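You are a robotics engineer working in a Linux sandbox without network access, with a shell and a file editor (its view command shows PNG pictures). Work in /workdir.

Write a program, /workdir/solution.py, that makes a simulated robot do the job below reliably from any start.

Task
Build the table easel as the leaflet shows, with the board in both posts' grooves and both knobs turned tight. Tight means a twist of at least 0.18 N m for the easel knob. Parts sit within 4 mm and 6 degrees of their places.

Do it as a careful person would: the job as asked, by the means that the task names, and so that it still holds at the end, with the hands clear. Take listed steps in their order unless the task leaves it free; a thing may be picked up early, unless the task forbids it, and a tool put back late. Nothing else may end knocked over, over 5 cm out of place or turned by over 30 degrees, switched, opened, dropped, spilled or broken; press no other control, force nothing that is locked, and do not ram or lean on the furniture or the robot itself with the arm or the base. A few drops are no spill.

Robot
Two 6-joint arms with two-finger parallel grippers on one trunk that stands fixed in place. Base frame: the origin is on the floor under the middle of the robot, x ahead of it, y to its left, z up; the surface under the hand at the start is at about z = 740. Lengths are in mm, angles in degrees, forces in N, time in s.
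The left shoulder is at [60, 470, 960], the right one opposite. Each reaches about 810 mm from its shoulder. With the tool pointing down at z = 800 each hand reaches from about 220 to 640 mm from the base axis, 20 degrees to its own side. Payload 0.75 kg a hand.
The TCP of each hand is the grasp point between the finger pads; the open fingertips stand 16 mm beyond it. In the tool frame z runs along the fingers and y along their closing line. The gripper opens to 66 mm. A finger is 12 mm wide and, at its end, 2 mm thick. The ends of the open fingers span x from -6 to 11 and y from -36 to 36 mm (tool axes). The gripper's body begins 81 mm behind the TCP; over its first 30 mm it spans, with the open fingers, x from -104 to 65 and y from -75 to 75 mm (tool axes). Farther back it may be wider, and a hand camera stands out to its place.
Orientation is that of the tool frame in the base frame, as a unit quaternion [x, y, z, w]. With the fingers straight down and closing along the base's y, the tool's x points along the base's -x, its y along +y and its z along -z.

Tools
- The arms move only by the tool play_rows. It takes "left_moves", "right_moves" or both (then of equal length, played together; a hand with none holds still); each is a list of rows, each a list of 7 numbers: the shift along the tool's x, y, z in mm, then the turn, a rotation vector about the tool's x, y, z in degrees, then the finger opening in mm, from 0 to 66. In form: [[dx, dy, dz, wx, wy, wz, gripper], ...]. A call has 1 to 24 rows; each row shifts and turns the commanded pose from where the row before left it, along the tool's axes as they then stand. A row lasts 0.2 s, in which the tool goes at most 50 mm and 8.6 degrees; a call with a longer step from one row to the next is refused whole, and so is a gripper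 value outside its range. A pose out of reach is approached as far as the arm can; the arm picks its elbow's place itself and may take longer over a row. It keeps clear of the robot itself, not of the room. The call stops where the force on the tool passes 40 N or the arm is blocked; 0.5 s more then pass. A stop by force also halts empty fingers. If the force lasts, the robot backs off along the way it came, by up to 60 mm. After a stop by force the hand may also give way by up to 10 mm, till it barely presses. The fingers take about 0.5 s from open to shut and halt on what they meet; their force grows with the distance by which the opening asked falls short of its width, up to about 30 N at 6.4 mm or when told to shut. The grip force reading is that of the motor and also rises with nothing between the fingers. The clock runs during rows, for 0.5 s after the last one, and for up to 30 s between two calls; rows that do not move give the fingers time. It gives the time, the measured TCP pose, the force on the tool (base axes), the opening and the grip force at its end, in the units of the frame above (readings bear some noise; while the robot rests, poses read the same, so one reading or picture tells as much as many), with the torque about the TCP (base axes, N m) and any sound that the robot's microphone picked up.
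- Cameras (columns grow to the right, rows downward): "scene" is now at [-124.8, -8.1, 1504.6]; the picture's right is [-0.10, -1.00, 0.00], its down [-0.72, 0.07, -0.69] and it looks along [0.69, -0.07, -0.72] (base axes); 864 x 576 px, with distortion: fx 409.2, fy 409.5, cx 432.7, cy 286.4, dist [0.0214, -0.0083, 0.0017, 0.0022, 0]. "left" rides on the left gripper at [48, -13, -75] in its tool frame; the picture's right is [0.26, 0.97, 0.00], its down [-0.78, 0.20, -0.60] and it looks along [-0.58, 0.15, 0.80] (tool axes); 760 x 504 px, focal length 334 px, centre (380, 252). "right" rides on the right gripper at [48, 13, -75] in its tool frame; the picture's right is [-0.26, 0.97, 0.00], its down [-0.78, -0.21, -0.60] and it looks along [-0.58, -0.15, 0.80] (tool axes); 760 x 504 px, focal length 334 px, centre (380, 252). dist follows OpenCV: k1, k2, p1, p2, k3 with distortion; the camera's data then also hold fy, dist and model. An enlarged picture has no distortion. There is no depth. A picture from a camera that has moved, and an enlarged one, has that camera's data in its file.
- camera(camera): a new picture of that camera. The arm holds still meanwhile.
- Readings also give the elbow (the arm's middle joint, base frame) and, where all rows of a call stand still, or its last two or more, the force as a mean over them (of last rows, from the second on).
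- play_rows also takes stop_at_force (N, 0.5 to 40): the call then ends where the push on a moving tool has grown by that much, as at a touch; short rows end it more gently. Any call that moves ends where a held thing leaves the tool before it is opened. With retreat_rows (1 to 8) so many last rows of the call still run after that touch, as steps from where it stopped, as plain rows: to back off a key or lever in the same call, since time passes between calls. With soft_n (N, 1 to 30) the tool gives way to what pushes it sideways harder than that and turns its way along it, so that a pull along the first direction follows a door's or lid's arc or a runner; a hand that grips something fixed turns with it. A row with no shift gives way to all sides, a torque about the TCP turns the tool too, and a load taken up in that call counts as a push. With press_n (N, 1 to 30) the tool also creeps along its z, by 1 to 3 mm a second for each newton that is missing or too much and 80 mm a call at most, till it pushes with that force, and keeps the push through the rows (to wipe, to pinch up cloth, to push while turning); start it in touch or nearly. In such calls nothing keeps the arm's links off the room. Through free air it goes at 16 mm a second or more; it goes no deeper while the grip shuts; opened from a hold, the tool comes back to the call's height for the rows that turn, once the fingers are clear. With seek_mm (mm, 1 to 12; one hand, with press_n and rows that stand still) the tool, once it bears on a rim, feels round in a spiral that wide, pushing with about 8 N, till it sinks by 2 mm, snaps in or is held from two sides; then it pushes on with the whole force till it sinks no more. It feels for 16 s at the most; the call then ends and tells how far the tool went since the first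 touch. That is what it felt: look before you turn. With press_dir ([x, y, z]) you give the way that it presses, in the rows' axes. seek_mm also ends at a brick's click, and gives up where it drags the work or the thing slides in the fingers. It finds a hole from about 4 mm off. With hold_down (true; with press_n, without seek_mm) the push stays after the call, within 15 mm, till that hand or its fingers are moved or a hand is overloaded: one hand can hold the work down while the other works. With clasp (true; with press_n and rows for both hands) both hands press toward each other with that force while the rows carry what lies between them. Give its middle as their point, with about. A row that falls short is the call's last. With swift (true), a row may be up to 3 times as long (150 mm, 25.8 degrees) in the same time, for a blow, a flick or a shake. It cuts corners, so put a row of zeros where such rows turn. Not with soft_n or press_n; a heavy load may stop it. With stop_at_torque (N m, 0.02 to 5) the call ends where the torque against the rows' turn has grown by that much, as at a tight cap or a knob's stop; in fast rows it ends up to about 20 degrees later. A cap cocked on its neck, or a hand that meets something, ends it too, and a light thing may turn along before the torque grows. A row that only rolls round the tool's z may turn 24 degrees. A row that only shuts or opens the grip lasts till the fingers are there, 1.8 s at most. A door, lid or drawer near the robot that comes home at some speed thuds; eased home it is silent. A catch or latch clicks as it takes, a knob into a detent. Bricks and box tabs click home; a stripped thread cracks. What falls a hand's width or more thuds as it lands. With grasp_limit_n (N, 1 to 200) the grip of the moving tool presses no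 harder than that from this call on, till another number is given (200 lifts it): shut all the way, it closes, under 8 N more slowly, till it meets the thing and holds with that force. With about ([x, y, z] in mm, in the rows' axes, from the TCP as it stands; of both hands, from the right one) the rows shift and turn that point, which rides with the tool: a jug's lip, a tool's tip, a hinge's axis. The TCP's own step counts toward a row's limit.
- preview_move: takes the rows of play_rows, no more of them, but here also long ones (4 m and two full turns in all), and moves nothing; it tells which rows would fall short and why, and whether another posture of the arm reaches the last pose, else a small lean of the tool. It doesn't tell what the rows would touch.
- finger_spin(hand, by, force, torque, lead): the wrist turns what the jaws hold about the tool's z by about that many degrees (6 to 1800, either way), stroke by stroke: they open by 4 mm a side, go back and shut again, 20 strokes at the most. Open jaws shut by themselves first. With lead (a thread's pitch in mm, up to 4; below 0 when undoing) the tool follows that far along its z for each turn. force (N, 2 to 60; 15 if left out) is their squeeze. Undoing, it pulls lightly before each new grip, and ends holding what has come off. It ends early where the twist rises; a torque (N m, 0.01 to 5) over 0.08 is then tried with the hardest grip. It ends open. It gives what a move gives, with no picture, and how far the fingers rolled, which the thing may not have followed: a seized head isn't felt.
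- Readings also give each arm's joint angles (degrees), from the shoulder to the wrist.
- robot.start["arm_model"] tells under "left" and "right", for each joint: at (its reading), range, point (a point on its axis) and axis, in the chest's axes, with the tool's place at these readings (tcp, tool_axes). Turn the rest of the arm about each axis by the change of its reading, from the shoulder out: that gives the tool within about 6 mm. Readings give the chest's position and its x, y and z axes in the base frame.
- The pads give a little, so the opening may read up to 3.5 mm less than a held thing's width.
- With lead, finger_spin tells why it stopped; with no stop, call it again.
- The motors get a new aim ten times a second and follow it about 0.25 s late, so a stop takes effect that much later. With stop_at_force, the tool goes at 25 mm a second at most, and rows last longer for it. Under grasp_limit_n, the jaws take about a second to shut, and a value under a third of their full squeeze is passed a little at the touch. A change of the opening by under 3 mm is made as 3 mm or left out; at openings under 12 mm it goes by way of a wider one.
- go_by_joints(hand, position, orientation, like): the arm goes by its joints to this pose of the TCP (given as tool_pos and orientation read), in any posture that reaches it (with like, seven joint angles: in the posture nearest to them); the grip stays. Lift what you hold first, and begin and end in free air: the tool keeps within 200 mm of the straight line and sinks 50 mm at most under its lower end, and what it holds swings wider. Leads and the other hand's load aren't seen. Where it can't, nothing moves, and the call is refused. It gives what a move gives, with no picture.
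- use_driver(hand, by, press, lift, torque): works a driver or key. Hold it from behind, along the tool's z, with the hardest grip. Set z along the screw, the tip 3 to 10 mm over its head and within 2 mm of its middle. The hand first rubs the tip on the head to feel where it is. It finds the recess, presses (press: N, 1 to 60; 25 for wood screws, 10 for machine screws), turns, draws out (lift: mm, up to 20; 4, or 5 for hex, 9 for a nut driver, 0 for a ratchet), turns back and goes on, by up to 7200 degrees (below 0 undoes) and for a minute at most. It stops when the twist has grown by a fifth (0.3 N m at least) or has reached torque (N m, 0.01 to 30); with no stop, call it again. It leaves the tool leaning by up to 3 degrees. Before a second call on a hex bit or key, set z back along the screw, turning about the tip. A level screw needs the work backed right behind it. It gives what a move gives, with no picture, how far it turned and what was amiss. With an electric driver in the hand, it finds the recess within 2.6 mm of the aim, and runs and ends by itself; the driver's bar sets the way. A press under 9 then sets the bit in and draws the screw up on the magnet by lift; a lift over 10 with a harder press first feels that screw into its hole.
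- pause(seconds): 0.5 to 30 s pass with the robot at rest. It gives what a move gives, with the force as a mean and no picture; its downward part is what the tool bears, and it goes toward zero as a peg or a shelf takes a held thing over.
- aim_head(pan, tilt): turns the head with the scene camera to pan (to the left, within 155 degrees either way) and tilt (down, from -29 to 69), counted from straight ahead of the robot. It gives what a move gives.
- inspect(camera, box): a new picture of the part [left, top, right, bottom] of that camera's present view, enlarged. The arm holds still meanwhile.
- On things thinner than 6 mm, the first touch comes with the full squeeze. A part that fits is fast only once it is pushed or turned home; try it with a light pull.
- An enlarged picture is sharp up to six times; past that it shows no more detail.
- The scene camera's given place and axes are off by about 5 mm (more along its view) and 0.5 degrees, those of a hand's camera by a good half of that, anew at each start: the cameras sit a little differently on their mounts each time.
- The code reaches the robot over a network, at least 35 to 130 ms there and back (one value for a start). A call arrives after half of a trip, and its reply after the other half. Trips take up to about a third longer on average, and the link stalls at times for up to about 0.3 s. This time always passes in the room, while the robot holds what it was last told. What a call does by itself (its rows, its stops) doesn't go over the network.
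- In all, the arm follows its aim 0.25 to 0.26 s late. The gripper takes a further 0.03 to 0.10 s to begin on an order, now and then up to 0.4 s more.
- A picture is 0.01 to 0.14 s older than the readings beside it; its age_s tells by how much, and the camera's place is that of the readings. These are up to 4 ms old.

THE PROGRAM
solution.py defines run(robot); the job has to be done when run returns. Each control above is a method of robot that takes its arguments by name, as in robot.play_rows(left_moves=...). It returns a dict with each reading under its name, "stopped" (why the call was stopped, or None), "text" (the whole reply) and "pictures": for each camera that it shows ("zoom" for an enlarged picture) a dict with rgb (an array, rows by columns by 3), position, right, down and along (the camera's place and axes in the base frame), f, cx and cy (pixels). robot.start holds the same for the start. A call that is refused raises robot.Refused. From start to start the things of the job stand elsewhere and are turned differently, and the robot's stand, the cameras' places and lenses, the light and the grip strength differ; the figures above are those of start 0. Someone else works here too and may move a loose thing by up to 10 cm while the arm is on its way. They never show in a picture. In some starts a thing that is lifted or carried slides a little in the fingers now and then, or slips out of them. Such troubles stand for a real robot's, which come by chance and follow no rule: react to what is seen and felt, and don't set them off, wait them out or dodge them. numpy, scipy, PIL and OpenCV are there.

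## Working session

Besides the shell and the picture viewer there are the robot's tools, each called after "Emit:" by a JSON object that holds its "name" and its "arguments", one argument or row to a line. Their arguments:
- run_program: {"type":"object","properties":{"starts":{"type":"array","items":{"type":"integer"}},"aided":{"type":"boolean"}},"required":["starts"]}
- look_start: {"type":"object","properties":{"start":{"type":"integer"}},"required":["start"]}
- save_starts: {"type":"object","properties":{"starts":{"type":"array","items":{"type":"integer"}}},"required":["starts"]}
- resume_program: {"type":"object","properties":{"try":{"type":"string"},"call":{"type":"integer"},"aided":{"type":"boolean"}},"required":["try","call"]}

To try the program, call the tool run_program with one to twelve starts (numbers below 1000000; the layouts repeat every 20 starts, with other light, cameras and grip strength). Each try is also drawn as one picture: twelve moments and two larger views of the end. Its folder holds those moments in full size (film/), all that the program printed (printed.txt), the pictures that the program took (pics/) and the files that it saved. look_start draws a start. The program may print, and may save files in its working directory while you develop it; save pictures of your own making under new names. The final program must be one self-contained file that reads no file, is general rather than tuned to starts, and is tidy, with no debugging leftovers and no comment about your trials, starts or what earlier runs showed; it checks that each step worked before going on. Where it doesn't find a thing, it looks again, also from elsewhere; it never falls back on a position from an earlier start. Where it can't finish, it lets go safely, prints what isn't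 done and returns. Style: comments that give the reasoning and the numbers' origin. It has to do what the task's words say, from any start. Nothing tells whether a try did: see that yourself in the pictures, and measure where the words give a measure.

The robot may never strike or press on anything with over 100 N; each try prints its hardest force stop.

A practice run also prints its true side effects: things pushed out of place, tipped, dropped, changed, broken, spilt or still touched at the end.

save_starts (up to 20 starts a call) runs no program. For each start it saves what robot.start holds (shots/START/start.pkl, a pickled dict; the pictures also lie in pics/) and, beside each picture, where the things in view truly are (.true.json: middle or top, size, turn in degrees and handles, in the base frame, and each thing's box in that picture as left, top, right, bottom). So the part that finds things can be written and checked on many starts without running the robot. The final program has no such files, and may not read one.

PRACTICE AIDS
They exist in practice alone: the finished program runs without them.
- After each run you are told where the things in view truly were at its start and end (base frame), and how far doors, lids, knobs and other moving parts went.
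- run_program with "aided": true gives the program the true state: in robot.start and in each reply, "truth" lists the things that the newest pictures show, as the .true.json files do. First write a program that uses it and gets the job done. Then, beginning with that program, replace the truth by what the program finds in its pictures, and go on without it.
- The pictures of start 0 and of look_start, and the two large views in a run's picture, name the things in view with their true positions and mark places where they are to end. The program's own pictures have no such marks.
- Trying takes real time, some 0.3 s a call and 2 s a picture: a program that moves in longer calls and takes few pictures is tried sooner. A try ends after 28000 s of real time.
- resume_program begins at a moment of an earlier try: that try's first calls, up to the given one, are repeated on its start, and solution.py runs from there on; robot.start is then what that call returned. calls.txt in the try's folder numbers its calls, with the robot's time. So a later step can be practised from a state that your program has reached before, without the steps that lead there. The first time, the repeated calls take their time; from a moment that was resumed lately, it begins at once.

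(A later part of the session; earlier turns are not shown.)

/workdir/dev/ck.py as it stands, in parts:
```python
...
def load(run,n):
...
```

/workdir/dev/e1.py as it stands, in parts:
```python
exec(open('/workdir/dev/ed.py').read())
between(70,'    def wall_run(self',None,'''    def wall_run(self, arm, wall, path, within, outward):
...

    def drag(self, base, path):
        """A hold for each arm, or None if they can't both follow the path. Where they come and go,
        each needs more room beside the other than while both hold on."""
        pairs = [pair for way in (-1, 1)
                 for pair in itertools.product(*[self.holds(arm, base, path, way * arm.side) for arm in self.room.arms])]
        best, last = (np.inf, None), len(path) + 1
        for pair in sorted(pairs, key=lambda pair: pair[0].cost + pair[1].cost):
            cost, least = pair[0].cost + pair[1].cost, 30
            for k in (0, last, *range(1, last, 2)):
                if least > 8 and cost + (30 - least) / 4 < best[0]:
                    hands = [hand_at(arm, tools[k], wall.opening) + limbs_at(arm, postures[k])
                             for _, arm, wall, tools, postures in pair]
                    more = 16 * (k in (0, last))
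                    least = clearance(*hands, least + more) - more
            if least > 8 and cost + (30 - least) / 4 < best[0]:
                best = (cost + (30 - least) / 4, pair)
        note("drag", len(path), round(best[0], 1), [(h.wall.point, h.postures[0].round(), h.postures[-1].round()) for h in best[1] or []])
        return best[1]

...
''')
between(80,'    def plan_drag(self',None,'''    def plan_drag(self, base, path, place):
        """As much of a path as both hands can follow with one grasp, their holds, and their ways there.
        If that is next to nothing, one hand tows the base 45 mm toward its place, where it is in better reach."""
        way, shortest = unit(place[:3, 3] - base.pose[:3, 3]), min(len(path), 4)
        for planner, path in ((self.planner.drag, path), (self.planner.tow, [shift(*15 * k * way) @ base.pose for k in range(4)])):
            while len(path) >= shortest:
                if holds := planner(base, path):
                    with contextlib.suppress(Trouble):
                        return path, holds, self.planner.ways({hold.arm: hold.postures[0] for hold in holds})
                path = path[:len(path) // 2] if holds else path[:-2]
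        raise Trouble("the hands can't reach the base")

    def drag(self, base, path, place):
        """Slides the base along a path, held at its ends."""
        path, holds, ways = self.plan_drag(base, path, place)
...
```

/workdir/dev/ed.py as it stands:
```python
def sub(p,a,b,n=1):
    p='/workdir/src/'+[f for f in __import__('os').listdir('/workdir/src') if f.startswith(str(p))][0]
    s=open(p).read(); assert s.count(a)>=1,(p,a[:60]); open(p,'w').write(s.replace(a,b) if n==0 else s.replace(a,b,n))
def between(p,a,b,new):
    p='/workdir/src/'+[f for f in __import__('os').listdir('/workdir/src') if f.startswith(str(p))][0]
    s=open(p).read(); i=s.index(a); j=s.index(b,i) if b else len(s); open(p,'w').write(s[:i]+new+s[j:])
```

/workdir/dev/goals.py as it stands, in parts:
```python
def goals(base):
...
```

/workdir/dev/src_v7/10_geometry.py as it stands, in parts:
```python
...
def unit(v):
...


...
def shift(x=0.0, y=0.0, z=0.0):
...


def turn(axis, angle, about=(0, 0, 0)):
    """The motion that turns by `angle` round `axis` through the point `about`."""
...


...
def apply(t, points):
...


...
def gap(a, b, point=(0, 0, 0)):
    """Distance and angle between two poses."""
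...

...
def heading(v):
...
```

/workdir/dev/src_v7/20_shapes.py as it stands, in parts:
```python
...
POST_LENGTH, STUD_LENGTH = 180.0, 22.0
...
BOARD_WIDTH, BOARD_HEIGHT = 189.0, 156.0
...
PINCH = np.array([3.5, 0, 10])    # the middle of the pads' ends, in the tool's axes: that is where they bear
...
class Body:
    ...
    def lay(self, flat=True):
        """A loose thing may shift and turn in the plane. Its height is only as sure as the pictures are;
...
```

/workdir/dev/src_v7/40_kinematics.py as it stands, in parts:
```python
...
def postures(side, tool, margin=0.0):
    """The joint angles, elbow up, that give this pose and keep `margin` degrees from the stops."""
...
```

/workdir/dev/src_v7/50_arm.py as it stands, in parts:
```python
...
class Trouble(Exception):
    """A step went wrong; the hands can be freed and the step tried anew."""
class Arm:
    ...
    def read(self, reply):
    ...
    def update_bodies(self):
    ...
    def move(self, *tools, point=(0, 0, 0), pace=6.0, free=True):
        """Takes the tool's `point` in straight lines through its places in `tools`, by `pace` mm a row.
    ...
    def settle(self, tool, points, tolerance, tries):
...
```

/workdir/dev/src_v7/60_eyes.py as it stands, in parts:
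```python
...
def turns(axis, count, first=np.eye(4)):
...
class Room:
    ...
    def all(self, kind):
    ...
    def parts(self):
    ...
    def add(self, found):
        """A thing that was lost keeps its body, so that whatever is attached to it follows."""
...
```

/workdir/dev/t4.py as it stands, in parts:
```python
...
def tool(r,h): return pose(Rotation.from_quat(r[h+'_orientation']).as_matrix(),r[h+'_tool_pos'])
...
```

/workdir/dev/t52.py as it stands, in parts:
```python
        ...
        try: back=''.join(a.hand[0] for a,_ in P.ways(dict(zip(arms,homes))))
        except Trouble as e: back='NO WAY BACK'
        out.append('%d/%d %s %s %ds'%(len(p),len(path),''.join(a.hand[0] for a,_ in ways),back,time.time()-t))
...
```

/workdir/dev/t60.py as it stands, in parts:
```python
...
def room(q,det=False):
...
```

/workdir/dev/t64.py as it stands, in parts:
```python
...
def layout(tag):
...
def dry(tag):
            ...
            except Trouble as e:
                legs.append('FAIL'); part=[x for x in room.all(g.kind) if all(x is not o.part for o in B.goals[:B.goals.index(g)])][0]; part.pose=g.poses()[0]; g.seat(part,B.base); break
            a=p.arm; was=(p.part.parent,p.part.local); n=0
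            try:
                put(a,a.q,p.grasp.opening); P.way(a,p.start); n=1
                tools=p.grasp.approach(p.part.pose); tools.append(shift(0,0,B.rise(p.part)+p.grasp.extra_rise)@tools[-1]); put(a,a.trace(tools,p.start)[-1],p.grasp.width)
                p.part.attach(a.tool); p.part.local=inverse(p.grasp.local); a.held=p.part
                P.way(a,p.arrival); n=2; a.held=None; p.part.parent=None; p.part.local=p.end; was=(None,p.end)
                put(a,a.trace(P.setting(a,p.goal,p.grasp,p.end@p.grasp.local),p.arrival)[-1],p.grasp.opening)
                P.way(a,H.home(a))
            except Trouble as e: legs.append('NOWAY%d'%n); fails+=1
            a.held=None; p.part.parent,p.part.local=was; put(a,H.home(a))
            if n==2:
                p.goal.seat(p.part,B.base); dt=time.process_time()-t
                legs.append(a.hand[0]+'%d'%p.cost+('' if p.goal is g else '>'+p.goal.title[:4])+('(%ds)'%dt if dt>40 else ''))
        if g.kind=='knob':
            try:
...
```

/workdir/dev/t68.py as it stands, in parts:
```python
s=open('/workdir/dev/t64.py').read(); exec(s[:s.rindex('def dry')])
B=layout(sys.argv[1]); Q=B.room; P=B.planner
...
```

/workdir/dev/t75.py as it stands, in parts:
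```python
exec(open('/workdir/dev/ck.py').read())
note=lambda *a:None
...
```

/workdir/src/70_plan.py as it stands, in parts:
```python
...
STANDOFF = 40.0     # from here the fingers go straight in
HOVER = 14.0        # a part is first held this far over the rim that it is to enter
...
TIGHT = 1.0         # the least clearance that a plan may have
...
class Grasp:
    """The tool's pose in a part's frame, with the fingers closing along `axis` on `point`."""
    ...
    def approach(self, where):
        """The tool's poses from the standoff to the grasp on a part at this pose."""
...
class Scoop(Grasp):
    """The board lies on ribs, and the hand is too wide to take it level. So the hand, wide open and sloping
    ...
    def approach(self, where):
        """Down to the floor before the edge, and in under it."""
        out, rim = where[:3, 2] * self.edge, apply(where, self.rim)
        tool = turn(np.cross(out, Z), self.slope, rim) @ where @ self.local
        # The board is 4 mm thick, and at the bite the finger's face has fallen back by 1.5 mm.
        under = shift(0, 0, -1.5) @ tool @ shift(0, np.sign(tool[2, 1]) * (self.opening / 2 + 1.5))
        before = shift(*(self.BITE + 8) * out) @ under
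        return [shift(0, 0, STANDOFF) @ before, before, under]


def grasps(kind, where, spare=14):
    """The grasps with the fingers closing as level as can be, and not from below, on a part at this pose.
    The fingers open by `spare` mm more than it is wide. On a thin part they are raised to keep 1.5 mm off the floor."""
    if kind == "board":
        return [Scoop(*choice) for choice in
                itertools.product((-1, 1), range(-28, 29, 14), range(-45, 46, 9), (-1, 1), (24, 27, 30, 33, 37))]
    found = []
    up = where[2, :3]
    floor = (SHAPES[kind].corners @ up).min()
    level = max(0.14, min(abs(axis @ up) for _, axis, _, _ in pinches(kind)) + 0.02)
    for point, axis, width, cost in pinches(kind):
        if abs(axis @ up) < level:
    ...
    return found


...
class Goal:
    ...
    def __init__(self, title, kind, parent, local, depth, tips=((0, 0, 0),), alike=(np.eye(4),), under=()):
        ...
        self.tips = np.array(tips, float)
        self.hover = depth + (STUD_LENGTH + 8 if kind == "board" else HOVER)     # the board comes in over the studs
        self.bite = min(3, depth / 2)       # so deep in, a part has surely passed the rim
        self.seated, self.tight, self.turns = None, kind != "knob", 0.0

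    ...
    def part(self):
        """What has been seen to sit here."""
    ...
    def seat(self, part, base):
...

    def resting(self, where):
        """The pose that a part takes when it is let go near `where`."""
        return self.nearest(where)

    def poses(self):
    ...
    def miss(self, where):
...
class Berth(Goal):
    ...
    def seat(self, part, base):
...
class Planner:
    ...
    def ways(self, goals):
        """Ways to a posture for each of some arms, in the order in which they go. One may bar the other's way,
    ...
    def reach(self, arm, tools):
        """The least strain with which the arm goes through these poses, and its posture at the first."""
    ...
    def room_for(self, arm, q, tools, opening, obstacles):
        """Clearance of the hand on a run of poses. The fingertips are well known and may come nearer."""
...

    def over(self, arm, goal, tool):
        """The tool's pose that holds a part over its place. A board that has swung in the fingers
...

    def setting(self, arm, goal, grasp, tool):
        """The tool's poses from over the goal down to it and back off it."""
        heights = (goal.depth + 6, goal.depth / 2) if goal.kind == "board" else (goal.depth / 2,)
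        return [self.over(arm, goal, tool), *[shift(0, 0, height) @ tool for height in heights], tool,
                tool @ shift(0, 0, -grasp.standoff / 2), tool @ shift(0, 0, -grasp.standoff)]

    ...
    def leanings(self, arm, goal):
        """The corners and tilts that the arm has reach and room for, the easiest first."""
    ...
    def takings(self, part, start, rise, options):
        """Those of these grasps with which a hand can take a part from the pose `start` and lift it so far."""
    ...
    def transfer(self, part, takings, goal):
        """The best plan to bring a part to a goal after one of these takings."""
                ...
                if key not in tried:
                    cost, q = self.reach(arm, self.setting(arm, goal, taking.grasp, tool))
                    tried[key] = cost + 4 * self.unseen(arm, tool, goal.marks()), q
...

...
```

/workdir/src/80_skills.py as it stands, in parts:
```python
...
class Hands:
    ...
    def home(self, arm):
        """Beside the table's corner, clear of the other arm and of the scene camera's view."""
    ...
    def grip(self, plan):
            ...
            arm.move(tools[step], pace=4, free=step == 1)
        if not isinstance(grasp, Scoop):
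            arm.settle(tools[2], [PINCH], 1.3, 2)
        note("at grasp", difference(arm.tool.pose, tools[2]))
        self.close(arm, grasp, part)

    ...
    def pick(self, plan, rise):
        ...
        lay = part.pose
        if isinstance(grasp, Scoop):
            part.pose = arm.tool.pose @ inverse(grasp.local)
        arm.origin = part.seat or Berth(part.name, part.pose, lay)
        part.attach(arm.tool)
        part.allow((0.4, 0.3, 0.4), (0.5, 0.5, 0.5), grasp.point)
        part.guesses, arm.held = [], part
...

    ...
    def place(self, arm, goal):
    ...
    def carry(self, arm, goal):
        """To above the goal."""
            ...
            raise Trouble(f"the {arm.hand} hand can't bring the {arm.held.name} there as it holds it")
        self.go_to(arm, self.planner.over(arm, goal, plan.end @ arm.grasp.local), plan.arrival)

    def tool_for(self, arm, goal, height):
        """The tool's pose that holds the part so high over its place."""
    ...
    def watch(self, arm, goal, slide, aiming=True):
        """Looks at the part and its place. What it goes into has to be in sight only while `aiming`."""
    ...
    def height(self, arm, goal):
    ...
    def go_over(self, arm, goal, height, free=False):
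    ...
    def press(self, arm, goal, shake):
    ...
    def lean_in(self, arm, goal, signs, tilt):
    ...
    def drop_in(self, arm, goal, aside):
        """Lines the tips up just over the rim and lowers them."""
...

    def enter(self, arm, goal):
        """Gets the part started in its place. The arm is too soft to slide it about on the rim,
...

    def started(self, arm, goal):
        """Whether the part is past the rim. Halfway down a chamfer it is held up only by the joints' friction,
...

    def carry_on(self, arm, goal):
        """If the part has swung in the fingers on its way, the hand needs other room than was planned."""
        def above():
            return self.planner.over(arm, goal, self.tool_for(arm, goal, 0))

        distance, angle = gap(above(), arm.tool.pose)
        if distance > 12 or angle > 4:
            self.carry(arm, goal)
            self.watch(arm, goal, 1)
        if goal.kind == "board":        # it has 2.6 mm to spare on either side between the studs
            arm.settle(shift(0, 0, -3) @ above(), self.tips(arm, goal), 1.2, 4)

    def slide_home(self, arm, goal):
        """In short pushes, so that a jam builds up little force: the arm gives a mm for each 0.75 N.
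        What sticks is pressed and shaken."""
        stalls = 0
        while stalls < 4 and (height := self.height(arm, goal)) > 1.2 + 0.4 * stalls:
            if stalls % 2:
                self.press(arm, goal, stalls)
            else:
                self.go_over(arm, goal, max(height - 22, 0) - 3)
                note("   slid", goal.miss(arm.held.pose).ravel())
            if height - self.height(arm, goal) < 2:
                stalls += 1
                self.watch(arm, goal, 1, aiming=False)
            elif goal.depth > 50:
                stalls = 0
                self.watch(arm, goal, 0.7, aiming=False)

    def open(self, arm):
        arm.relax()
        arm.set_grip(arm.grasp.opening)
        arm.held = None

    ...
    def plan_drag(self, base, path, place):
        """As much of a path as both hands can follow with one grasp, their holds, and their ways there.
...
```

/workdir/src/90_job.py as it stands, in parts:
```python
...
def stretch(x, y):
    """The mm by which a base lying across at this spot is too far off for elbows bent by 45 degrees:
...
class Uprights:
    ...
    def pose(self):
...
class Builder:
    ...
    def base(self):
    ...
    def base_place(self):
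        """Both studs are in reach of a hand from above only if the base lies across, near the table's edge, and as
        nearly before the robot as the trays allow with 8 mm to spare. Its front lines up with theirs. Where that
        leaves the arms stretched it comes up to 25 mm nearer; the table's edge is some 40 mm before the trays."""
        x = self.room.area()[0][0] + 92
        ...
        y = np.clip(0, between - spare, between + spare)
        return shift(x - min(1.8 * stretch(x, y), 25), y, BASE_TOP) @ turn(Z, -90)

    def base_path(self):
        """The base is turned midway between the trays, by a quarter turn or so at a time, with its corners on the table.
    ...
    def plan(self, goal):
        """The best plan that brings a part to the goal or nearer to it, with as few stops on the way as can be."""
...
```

```bash
cd /workdir; cat > dev/e2.py <<'E'
exec(open('/workdir/dev/ed.py').read())
between(80,'    def plan_drag(self','    def drag(self','''    def plan_drag(self, base, path, place):
        """As much of a path as both hands can follow with one grasp, their holds, and their ways there.
        If that is next to nothing, one hand tows the base up to 45 mm toward its place, where it is in better reach."""
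        way, distance, shortest = unit(place[:3, 3] - base.pose[:3, 3]), gap(place, base.pose)[0], min(len(path), 4)
        towed = [shift(*step * way) @ base.pose for step in np.linspace(0, min(distance, 45), 4 * (distance > 15))]
        for planner, path in ((self.planner.drag, path), (self.planner.tow, towed)):
            while len(path) >= shortest:
                if holds := planner(base, path):
                    with contextlib.suppress(Trouble):
                        return path, holds, self.planner.ways({hold.arm: hold.postures[0] for hold in holds})
                path = path[:len(path) // 2] if holds else path[:-2]
        raise Trouble("the hands can't reach the base")

''')
sub(80,'''        if not isinstance(grasp, Scoop):
            arm.settle(tools[2], [PINCH], 1.3, 2)
''','''        if isinstance(grasp, Scoop):
            arm.move(*grasp.deepening(part.pose), pace=2, free=False)
        else:
            arm.settle(tools[2], [PINCH], 1.3, 2)
''')
sub(70,'''        return [shift(0, 0, STANDOFF) @ before, before, under]
''','''        return [shift(0, 0, STANDOFF) @ before, before, under]

    def deepening(self, where):
        """A finger that is a mm too high pushes the board away and gets 2 mm less of it, and a board that doesn't
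        cover the pads creeps out under its own weight. So the finger then goes down to the floor and on along it."""
        lowest = shift(0, 0, -2) @ self.approach(where)[2]
        return [lowest, shift(*-7 * self.edge * where[:3, 2]) @ lowest]
''')
sub(70,'''    if kind == "board":
        return [Scoop(''','''    if kind == "board" and abs(where[2, 1]) < 0.8:      # standing or leaning, it is simply taken by a long edge
        return [Grasp((offset, 0, edge * (BOARD_HEIGHT / 2 - 14)), side * Y, turn(Y, skew)[:3, :3] @ (-edge * Z), 4,
                      abs(offset) / 6 + abs(skew) / 10, 2 * spare, leeway=4)
                for edge, offset, skew, side in itertools.product((-1, 1), (-14, 0, 14), range(-45, 46, 15), (-1, 1))]
    if kind == "board":
        return [Scoop(''')
between(80,'    def enter(self','    def started(self','''    def cramped(self, arm, goal):
        """Each push swings the part a little in the fingers, so that the hand has to lean further to hold it upright.
        It gives up its margin and the 5 mm that the part wins back as its place straightens it, but no more."""
        obstacles = self.planner.obstacles(arm, [arm.held])
        return goal.depth and self.planner.room_for(arm, arm.q, [self.tool_for(arm, goal, 0)], arm.opening, obstacles) < -9

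    def enter(self, arm, goal):
        """Gets the part started in its place. The arm is too soft to slide it about on the rim,
        so where it lands there it is lifted and lined up anew, in one way or the other by turns."""
        self.watch(arm, goal, 1.5)
        self.carry_on(arm, goal)
        for attempt in range(10):
            if self.cramped(arm, goal):
                break
            if attempt % 3 < 2 and (leanings := self.planner.leanings(arm, goal)):
                self.lean_in(arm, goal, *leanings[attempt // 2 % len(leanings)])
            else:       # from the fourth try on the aim wanders, in case the pictures mislead
                self.drop_in(arm, goal, turn(Z, 137 * attempt)[:3, 0] * 0.25 * max(0, attempt - 2))
            note("   pushed", attempt, goal.miss(arm.held.pose).ravel())
            if not goal.depth or self.started(arm, goal):
                return
            arm.move(shift(0, 0, goal.depth + 9 - goal.miss(arm.held.pose)[:, 2].min()) @ arm.tool.pose, pace=4, free=False)
            self.watch(arm, goal, 1)
        raise Trouble(f"the {arm.held.name} doesn't go in")

''')
sub(80,'''        if goal.kind == "board":        # it has 2.6 mm to spare on either side between the studs
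            arm.settle(shift(0, 0, -3) @ above(), self.tips(arm, goal), 1.2, 4)
''','''        if goal.kind == "board" and goal.depth:
            self.pass_studs(arm, goal)

    def pass_studs(self, arm, goal):
        """The board has 2.6 mm to spare on either side between the studs, and a corner that lands on one swings it
        in the fingers. So it is lowered 11 mm before them and lined up; going on level, it is guided by their sides."""
        def before(height):
            return shift(*-11 * goal.parent.pose[:3, 1]) @ self.tool_for(arm, goal, height)

        tips = self.tips(arm, goal)
        arm.move(shift(*-11 * goal.parent.pose[:3, 1]) @ arm.tool.pose, before(goal.depth + 7), point=tips.mean(0), pace=4)
        self.watch(arm, goal, 0.5)
        arm.settle(before(goal.depth + 7), self.tips(arm, goal), 1.2, 4)
''')
between(80,'    def slide_home(self','    def open(self','''    def slide_home(self, arm, goal):
        """In short pushes, so that a jam builds up little force: the arm gives a mm for each 0.75 N.
        What sticks is pressed and shaken. If it still sticks it may be let go, but only if it will stand."""
        stalls = 0
        while stalls < 4 and (height := self.height(arm, goal)) > 1.2 + 0.4 * stalls and not self.cramped(arm, goal):
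            if stalls % 2:
                self.press(arm, goal, stalls)
            else:
                self.go_over(arm, goal, max(height - 22, 0) - 3)
                note("   slid", goal.miss(arm.held.pose).ravel())
            if height - self.height(arm, goal) < 2:
                stalls += 1
                self.watch(arm, goal, 1, aiming=False)
            elif goal.depth > 50:
                stalls = 0
                self.watch(arm, goal, 0.7, aiming=False)
        if goal.depth and self.height(arm, goal) > min(goal.depth - goal.bite, 30):
            raise Trouble(f"the {arm.held.name} doesn't go home")

''')
E
python3 dev/e2.py; cat > dev/t76.py <<'E'
"""dry drags with jitter"""
exec(open('/workdir/dev/ck.py').read())
note=lambda *a:None
run,n=sys.argv[1],int(sys.argv[2])
for trial in range(int(sys.argv[3]),int(sys.argv[4])):
    B=load(run,n); R=B.room; P=B.planner; arms=R.arms; homes=[B.hands.home(a) for a in arms]
    rng=np.random.default_rng(trial)
    if trial: B.base.pose=shift(rng.uniform(-20,70),rng.uniform(0,80))@B.base.pose@turn(Z,rng.normal(0,4)+rng.choice([0,180,-90]))
    def put(a,q):
        a.q=q; a.update_bodies()
        for f,s in zip(a.fingers,(-1,1)): f.local=shift(0,s*a.opening/2)
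    out=[B.base.pose[:2,3].round(),round(heading(B.base.pose[:3,0]))]; t=time.time()
    for leg in range(7):
        for a,q in zip(arms,homes): a.opening=66; put(a,q)
        path=B.base_path()
        if not path: out.append('done'); break
        try: p,holds,ways=B.hands.plan_drag(B.base,path,B.base_place())
        except Trouble as e: out.append(str(e)); break
        B.base.pose=p[-1]
        for h in holds: h.arm.opening=h.wall.opening; put(h.arm,h.postures[-1])
        try: back=''.join(a.hand[0] for a,_ in P.ways({h.arm:B.hands.home(h.arm) for h in holds}))
        except Trouble as e: back='NO WAY BACK'
        out.append('%d/%d %s %s %s %ds'%(len(p),len(path),''.join(a.hand[0] for a,_ in ways),back,[round(max(np.degrees(np.arccos(-t[2,2])) for t in h.tools)) for h in holds],time.time()-t))
    print(trial,*out,sep=' | ',flush=True)
E
export OMP_NUM_THREADS=1; (python3 -u dev/t76.py 028_start318 40 0 5 > dev/o1.txt 2>&1 &) ; timeout 500 python3 -u dev/t76.py 028_start318 40 5 10; cat dev/o1.txt
```

```text
5 | [491.  19.] | -5 | 18/18 lr lr [25, 25] 6s | done
6 | [467. -18.] | -14 | 16/16 lr lr [25, 13] 6s | done
7 | [475.  26.] | 85 | 10/14 rl lr [36, 28] 7s | 4/9 l l [36] 14s | 11/11 lr rl [42, 30] 19s | 13/13 lr lr [0, 4] 24s | done
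8 | [448.  33.] | -9 | 16/16 lr rl [8, 33] 6s | done
9 | [497. -23.] | 79 | 11/15 rl lr [38, 0] 5s | 9/9 lr rl [40, 24] 10s | 13/13 lr lr [0, 3] 15s | done
0 | [439. -46.] | 176 | 19/19 rl rl [25, 30] 6s | done
1 | [465.  30.] | 87 | 10/14 rl lr [38, 28] 7s | 4/9 l l [38] 14s | 11/11 lr rl [42, 30] 18s | 13/13 lr lr [0, 4] 24s | done
2 | [442. -22.] | -6 | 16/16 lr lr [16, 24] 6s | done
3 | [426. -27.] | 88 | 10/14 rl lr [38, 6] 7s | 4/9 l l [38] 14s | 11/11 lr rl [44, 30] 18s | 13/13 lr lr [0, 4] 23s | done
```

```bash
cd /workdir; export OMP_NUM_THREADS=1; python3 - <<'E'
exec(open('/workdir/dev/ed.py').read())
sub(80,'min(len(path), 4)','min(len(path), 3)')
E
cat > dev/t77.py <<'E'
"""why no plan for the board"""
s=open('/workdir/dev/t64.py').read(); exec(s[:s.index('def dry')])
for tag in sys.argv[1:]:
    B=layout(tag); room=B.room; P=B.planner
    for t in room.parts(): t.lay()
    B.base.pose=B.base_place()
    for g in B.goals[:5]:
        part=[x for x in room.all(g.kind) if not x.seat][0]; part.pose=g.poses()[0]; g.seat(part,B.base)
    g=B.goals[5]; part=room.all('board')[0]
    print(tag,B.base.pose[:2,3].round(),part.pose[:3,3].round(),round(heading(part.pose[:3,0])),[t.pose[:2,3].round() for t in room.all('tray')],[t.pose[:2,3].round() for t in room.all('cup')])
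    T=P.takings(part,part.pose,30,grasps('board',part.pose)); ok=[t for t in T if t.room()>TIGHT]
    def key(gr): return (int(gr.rim[0]),int(gr.edge),round(np.degrees(np.arctan2(gr.local[0,2],abs(gr.local[2,2])))))
    print(len(T),len(ok),'take',sorted({(t.arm.hand[0],)+key(t.grasp) for t in ok}))
    can=set()
    for gr in grasps('board',part.pose):
        if gr.slope==24:
            for arm in room.arms:
                for end in g.poses():
                    tool=end@gr.local
                    if tool[2,2]<0.1:
                        c,q=P.reach(arm,P.setting(arm,g,gr,tool))
                        if q is not None and arm.side==1: can.add((int(np.round(apply(end,gr.point)[1]-end[1,3])),int(round(np.degrees(np.arcsin(-tool[1,2])))),round(c)))
    print('give',sorted(can))
    p=P.transfer(part,T,g); print(p and (p.cost,p.arrival.round()))
E
python3 dev/t77.py r12; (python3 -u dev/t64.py r8 > dev/o1.txt 2>&1 &)
```

```text
Traceback (most recent call last):
  File "/workdir/dev/t77.py", line 2, in <module>
    s=open('/workdir/dev/t64.py').read(); exec(s[:s.index('def dry')])
                                          ~~~~^^^^^^^^^^^^^^^^^^^^^^^^
  File "<string>", line 2
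    s=open('/workdir/dev/t13.py').read(); exec(s[:s.index('
                                                          ^
SyntaxError: unterminated string literal (detected at line 2)
```

```bash
cd /workdir; export OMP_NUM_THREADS=1; sed -i "s/exec(s\[:s.index('def dry')\])/exec(s[:s.rindex('def dry')])/" dev/t77.py; python3 dev/t77.py r12 r1
```

```text
r12 [388. -65.] [576. 235. 758.] -84 [array([516., 229.]), array([ 511., -385.])] [array([412., 319.]), array([420., 248.])]
539 21 take [('l', 0, -1, -36), ('l', 0, -1, -27), ('l', 14, -1, -27), ('l', 14, -1, -18), ('l', 28, -1, -27), ('l', 28, -1, -18), ('l', 28, -1, -9), ('l', 28, -1, 0)]
give [(-22, 45, 7), (-22, 45, 14), (-8, 45, 3), (-8, 45, 5), (6, 45, 1), (6, 45, 2), (7, 36, 16), (20, 45, 1), (21, 36, 5), (21, 36, 10)]
None
r1 [383. -45.] [568. 228. 758.] -97 [array([508., 234.]), array([ 515., -391.])] [array([425., 345.]), array([417., 273.])]
550 19 take [('l', 0, -1, -36), ('l', 0, -1, -27), ('l', 14, -1, -36), ('l', 14, -1, -27), ('l', 14, -1, -18), ('l', 28, -1, -27), ('l', 28, -1, -18), ('l', 28, -1, -9)]
give [(-36, 45, 4), (-36, 45, 6), (-22, 45, 2), (-22, 45, 3), (-8, 45, 1), (-7, 36, 8), (-7, 36, 15), (6, 45, 1), (7, 36, 3), (7, 36, 5), (20, 45, 1), (21, 36, 1), (21, 36, 2)]
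None
```

```bash
cd /workdir; export OMP_NUM_THREADS=1; grep -n "hover" src/*.py; cat > dev/e3.py <<'E'
exec(open('/workdir/dev/ed.py').read())
between(70,'    def over(self, arm, goal, tool):','    def setting(self','')
sub(70,'''        return [self.over(arm, goal, tool), *[''','''        return [goal.over(tool), *[''')
sub(70,'''    def setting(self, arm, goal, grasp, tool):''','''    def setting(self, goal, grasp, tool):''')
sub(70,'self.setting(arm, goal,','self.setting(goal,',0)
sub(70,'''        self.hover = depth + (STUD_LENGTH + 8 if kind == "board" else HOVER)     # the board comes in over the studs
''','')
sub(70,'''    def resting(self, where):
        """The pose that a part takes when it is let go near `where`."""''','''    def over(self, tool):
        """From the tool's pose that holds a part in its place, the one that holds it ready to go in. The board has
        2.6 mm to spare on either side between the studs, and a corner that landed on one would swing it in the fingers.
        So it waits 20 mm before them, below their tops, and comes in guided by their round sides."""
        before = 20 * (self.kind == "board" and self.depth > 0)
        return shift(*(self.depth + HOVER) * Z - before * self.parent.pose[:3, 1]) @ tool

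    def resting(self, where):
        """The pose that a part takes when it is let go near `where`."""''')
sub(80,'self.planner.over(arm, goal, plan.end @ arm.grasp.local)','goal.over(plan.end @ arm.grasp.local)')
between(80,'    def carry_on(self','    def slide_home(self','''    def carry_on(self, arm, goal):
        """If the part has swung in the fingers on its way, the hand needs other room than was planned."""
        distance, angle = gap(goal.over(self.tool_for(arm, goal, 0)), arm.tool.pose)
        if distance > 12 or angle > 4:
            self.carry(arm, goal)
            self.watch(arm, goal, 1)
        if goal.kind == "board":
            arm.settle(shift(0, 0, -4) @ goal.over(self.tool_for(arm, goal, 0)), self.tips(arm, goal), 1.2, 4)

''')
sub(90,'min(1.8 * stretch(x, y), 25)','min(1.8 * stretch(x, y), 40)')
sub(90,'''leaves the arms stretched it comes up to 25 mm nearer; the table's edge is some 40 mm before the trays.''','''leaves the arms stretched it comes up to 40 mm nearer, which is about how far the table's edge is before the trays.''')
E
python3 dev/e3.py; sed -i 's/P.setting(arm,g,/P.setting(g,/; s/P.setting(a,p.goal,/P.setting(p.goal,/' dev/t77.py dev/t64.py;  python3 dev/t77.py r12 r1 16 0; cat dev/o1.txt
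```

```text
src/70_plan.py:173:        self.hover = depth + (STUD_LENGTH + 8 if kind == "board" else HOVER)     # the board comes in over the studs
src/70_plan.py:375:        above = shift(0, 0, goal.hover) @ tool
src/70_plan.py:378:        edge = goal.parent.pose[:3, 0], goal.marks().mean(0) + goal.hover * Z
r12 [373. -65.] [576. 235. 758.] -84 [array([516., 229.]), array([ 511., -385.])] [array([412., 319.]), array([420., 248.])]
539 23 take [('l', 0, -1, -36), ('l', 0, -1, -27), ('l', 14, -1, -27), ('l', 14, -1, -18), ('l', 28, -1, -27), ('l', 28, -1, -18), ('l', 28, -1, -9), ('l', 28, -1, 0)]
give [(-36, 45, 3), (-36, 45, 5), (-22, 45, 1), (-22, 45, 2), (-21, 36, 15), (-8, 45, 1), (-7, 36, 5), (-7, 36, 9), (6, 45, 1), (7, 36, 2), (7, 36, 3), (20, 45, 1), (21, 36, 1), (23, 27, 10)]
None
r1 [368. -45.] [568. 228. 758.] -97 [array([508., 234.]), array([ 515., -391.])] [array([425., 345.]), array([417., 273.])]
550 19 take [('l', 0, -1, -36), ('l', 0, -1, -27), ('l', 14, -1, -36), ('l', 14, -1, -27), ('l', 14, -1, -18), ('l', 28, -1, -27), ('l', 28, -1, -18), ('l', 28, -1, -9)]
give [(-36, 45, 1), (-35, 36, 7), (-35, 36, 14), (-22, 45, 1), (-21, 36, 3), (-21, 36, 4), (-8, 45, 1), (-7, 36, 1), (-7, 36, 2), (6, 45, 1), (7, 36, 1), (9, 27, 5), (9, 27, 10), (20, 45, 1), (21, 36, 1), (23, 27, 2), (23, 27, 3)]
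(np.float64(24.013460798915837), array([-53.,  32.,  40., -15.,  86.,  36.]))
16 [402.   0.] [549. 288. 758.] -89 [array([489., 287.]), array([ 490., -310.])] [array([393., 386.]), array([393., 314.])]
550 18 take [('l', 0, -1, -36), ('l', 14, -1, -27), ('l', 28, -1, -27), ('l', 28, -1, -18), ('l', 28, -1, -9), ('l', 28, -1, 0)]
give [(-36, 45, 1), (-35, 36, 2), (-35, 36, 3), (-22, 45, 1), (-21, 36, 1), (-19, 27, 9), (-8, 45, 1), (-7, 36, 1), (-5, 27, 3), (-5, 27, 6), (6, 45, 1), (7, 36, 1), (9, 27, 1), (9, 27, 2), (20, 45, 1), (21, 36, 1), (23, 27, 1), (24, 18, 7), (24, 18, 14)]
(np.float64(20.350983038461493), array([-49.,  30.,  43., -17.,  86.,  39.]))
0 [344. -49.] [501. 225. 758.] -95 [array([441., 230.]), array([ 432., -418.])] [array([355., 338.]), array([349., 266.])]
550 19 take [('l', 0, -1, -36), ('l', 0, -1, -27), ('l', 14, -1, -36), ('l', 14, -1, -27), ('l', 14, -1, -18), ('l', 28, -1, -36), ('l', 28, -1, -27), ('l', 28, -1, -18), ('l', 28, -1, -9)]
give [(-36, 45, 1), (-35, 36, 2), (-35, 36, 5), (-22, 45, 1), (-21, 36, 1), (-8, 45, 1), (-7, 36, 1), (-5, 27, 5), (-5, 27, 10), (6, 45, 1), (7, 36, 1), (9, 27, 2), (9, 27, 3), (20, 45, 1), (21, 36, 1), (23, 27, 0), (23, 27, 1), (24, 18, 11)]
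(np.float64(21.043929673190117), array([-58.,  32.,  40., -14.,  85.,  31.]))
4 | [504.  -5.] | 93 | 11/15 lr rl [31, 38] 6s | 4/9 l l [34] 13s | 11/11 rl lr [30, 44] 18s | 13/13 rl rl [4, 0] 23s | done
```

```bash
cd /workdir; ls; ls dev | head -100; wc -l src/*.py; ps aux | grep -c "dev/t"; cat dev/build.sh; cat dev/o1.txt | tail -30
```

```text
dev
pics
runs
shots
solution.py
src
start0
a.png
all0.png
all1.png
b.png
before.png
brief.py
build.sh
cal.pkl
chk.py
ck.py
col.py
d_board.png
d_cup.png
d_knob.png
d_post.png
d_rail.png
d_roll.png
d_tray.png
dims.py
draw.py
e1.py
e2.py
e3.py
e4.py
e5.py
e6.py
e7.py
e8.py
e9.py
ed.py
final.py
final_out.py
fits.py
goals.py
ims.pkl
kn.py
lay.py
lean.py
lib.py
logger.py
mont.py
nudges.npy
o1.txt
o2.txt
r2.py
rect.py
src_v0
src_v1
src_v2
src_v3
src_v4
src_v5
src_v6
src_v7
t1.py
t10.py
t11.py
t12.py
t13.py
t14.py
t15.py
t16.py
t17.py
t18.py
t19.py
t2.py
t20.py
t21.py
t22.py
t23.py
t24.py
t25.py
t26.py
t27.py
t28.py
t29.py
t3.py
t30.py
t31.py
t32.py
t33.py
t34.py
t35.py
t4.py
t40.py
t41.py
t42.py
t43.py
t44.py
t45.py
t46.py
t47.py
t48.py
t49.py
t5.py
t50.py
t51.py
t52.py
t53.py
t54.py
    97 src/10_geometry.py
   310 src/20_shapes.py
   350 src/30_vision.py
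    61 src/40_kinematics.py
   263 src/50_arm.py
   454 src/60_eyes.py
   559 src/70_plan.py
   449 src/80_skills.py
   334 src/90_job.py
  2877 total
2
#!/bin/bash
# build.sh [experiment file or -] [checkpoint file]
cd /workdir
{ cat src/[0-9]*.py; [ -n "$1" ] && [ "$1" != - ] && cat $1
  if [ -n "$2" ]; then echo "_CK='$(base64 -w0 $2)'"; echo "_N0=$(basename $2 .pkl | sed 's/ck0*//')"; else echo "_CK=None;_N0=0"; fi
  cat dev/logger.py; } > solution.py
python3 -c "import runpy; runpy.run_path('solution.py')"
4 | [504.  -5.] | 93 | 11/15 lr rl [31, 38] 6s | 4/9 l l [34] 13s | 11/11 rl lr [30, 44] 18s | 13/13 rl rl [4, 0] 23s | done
```

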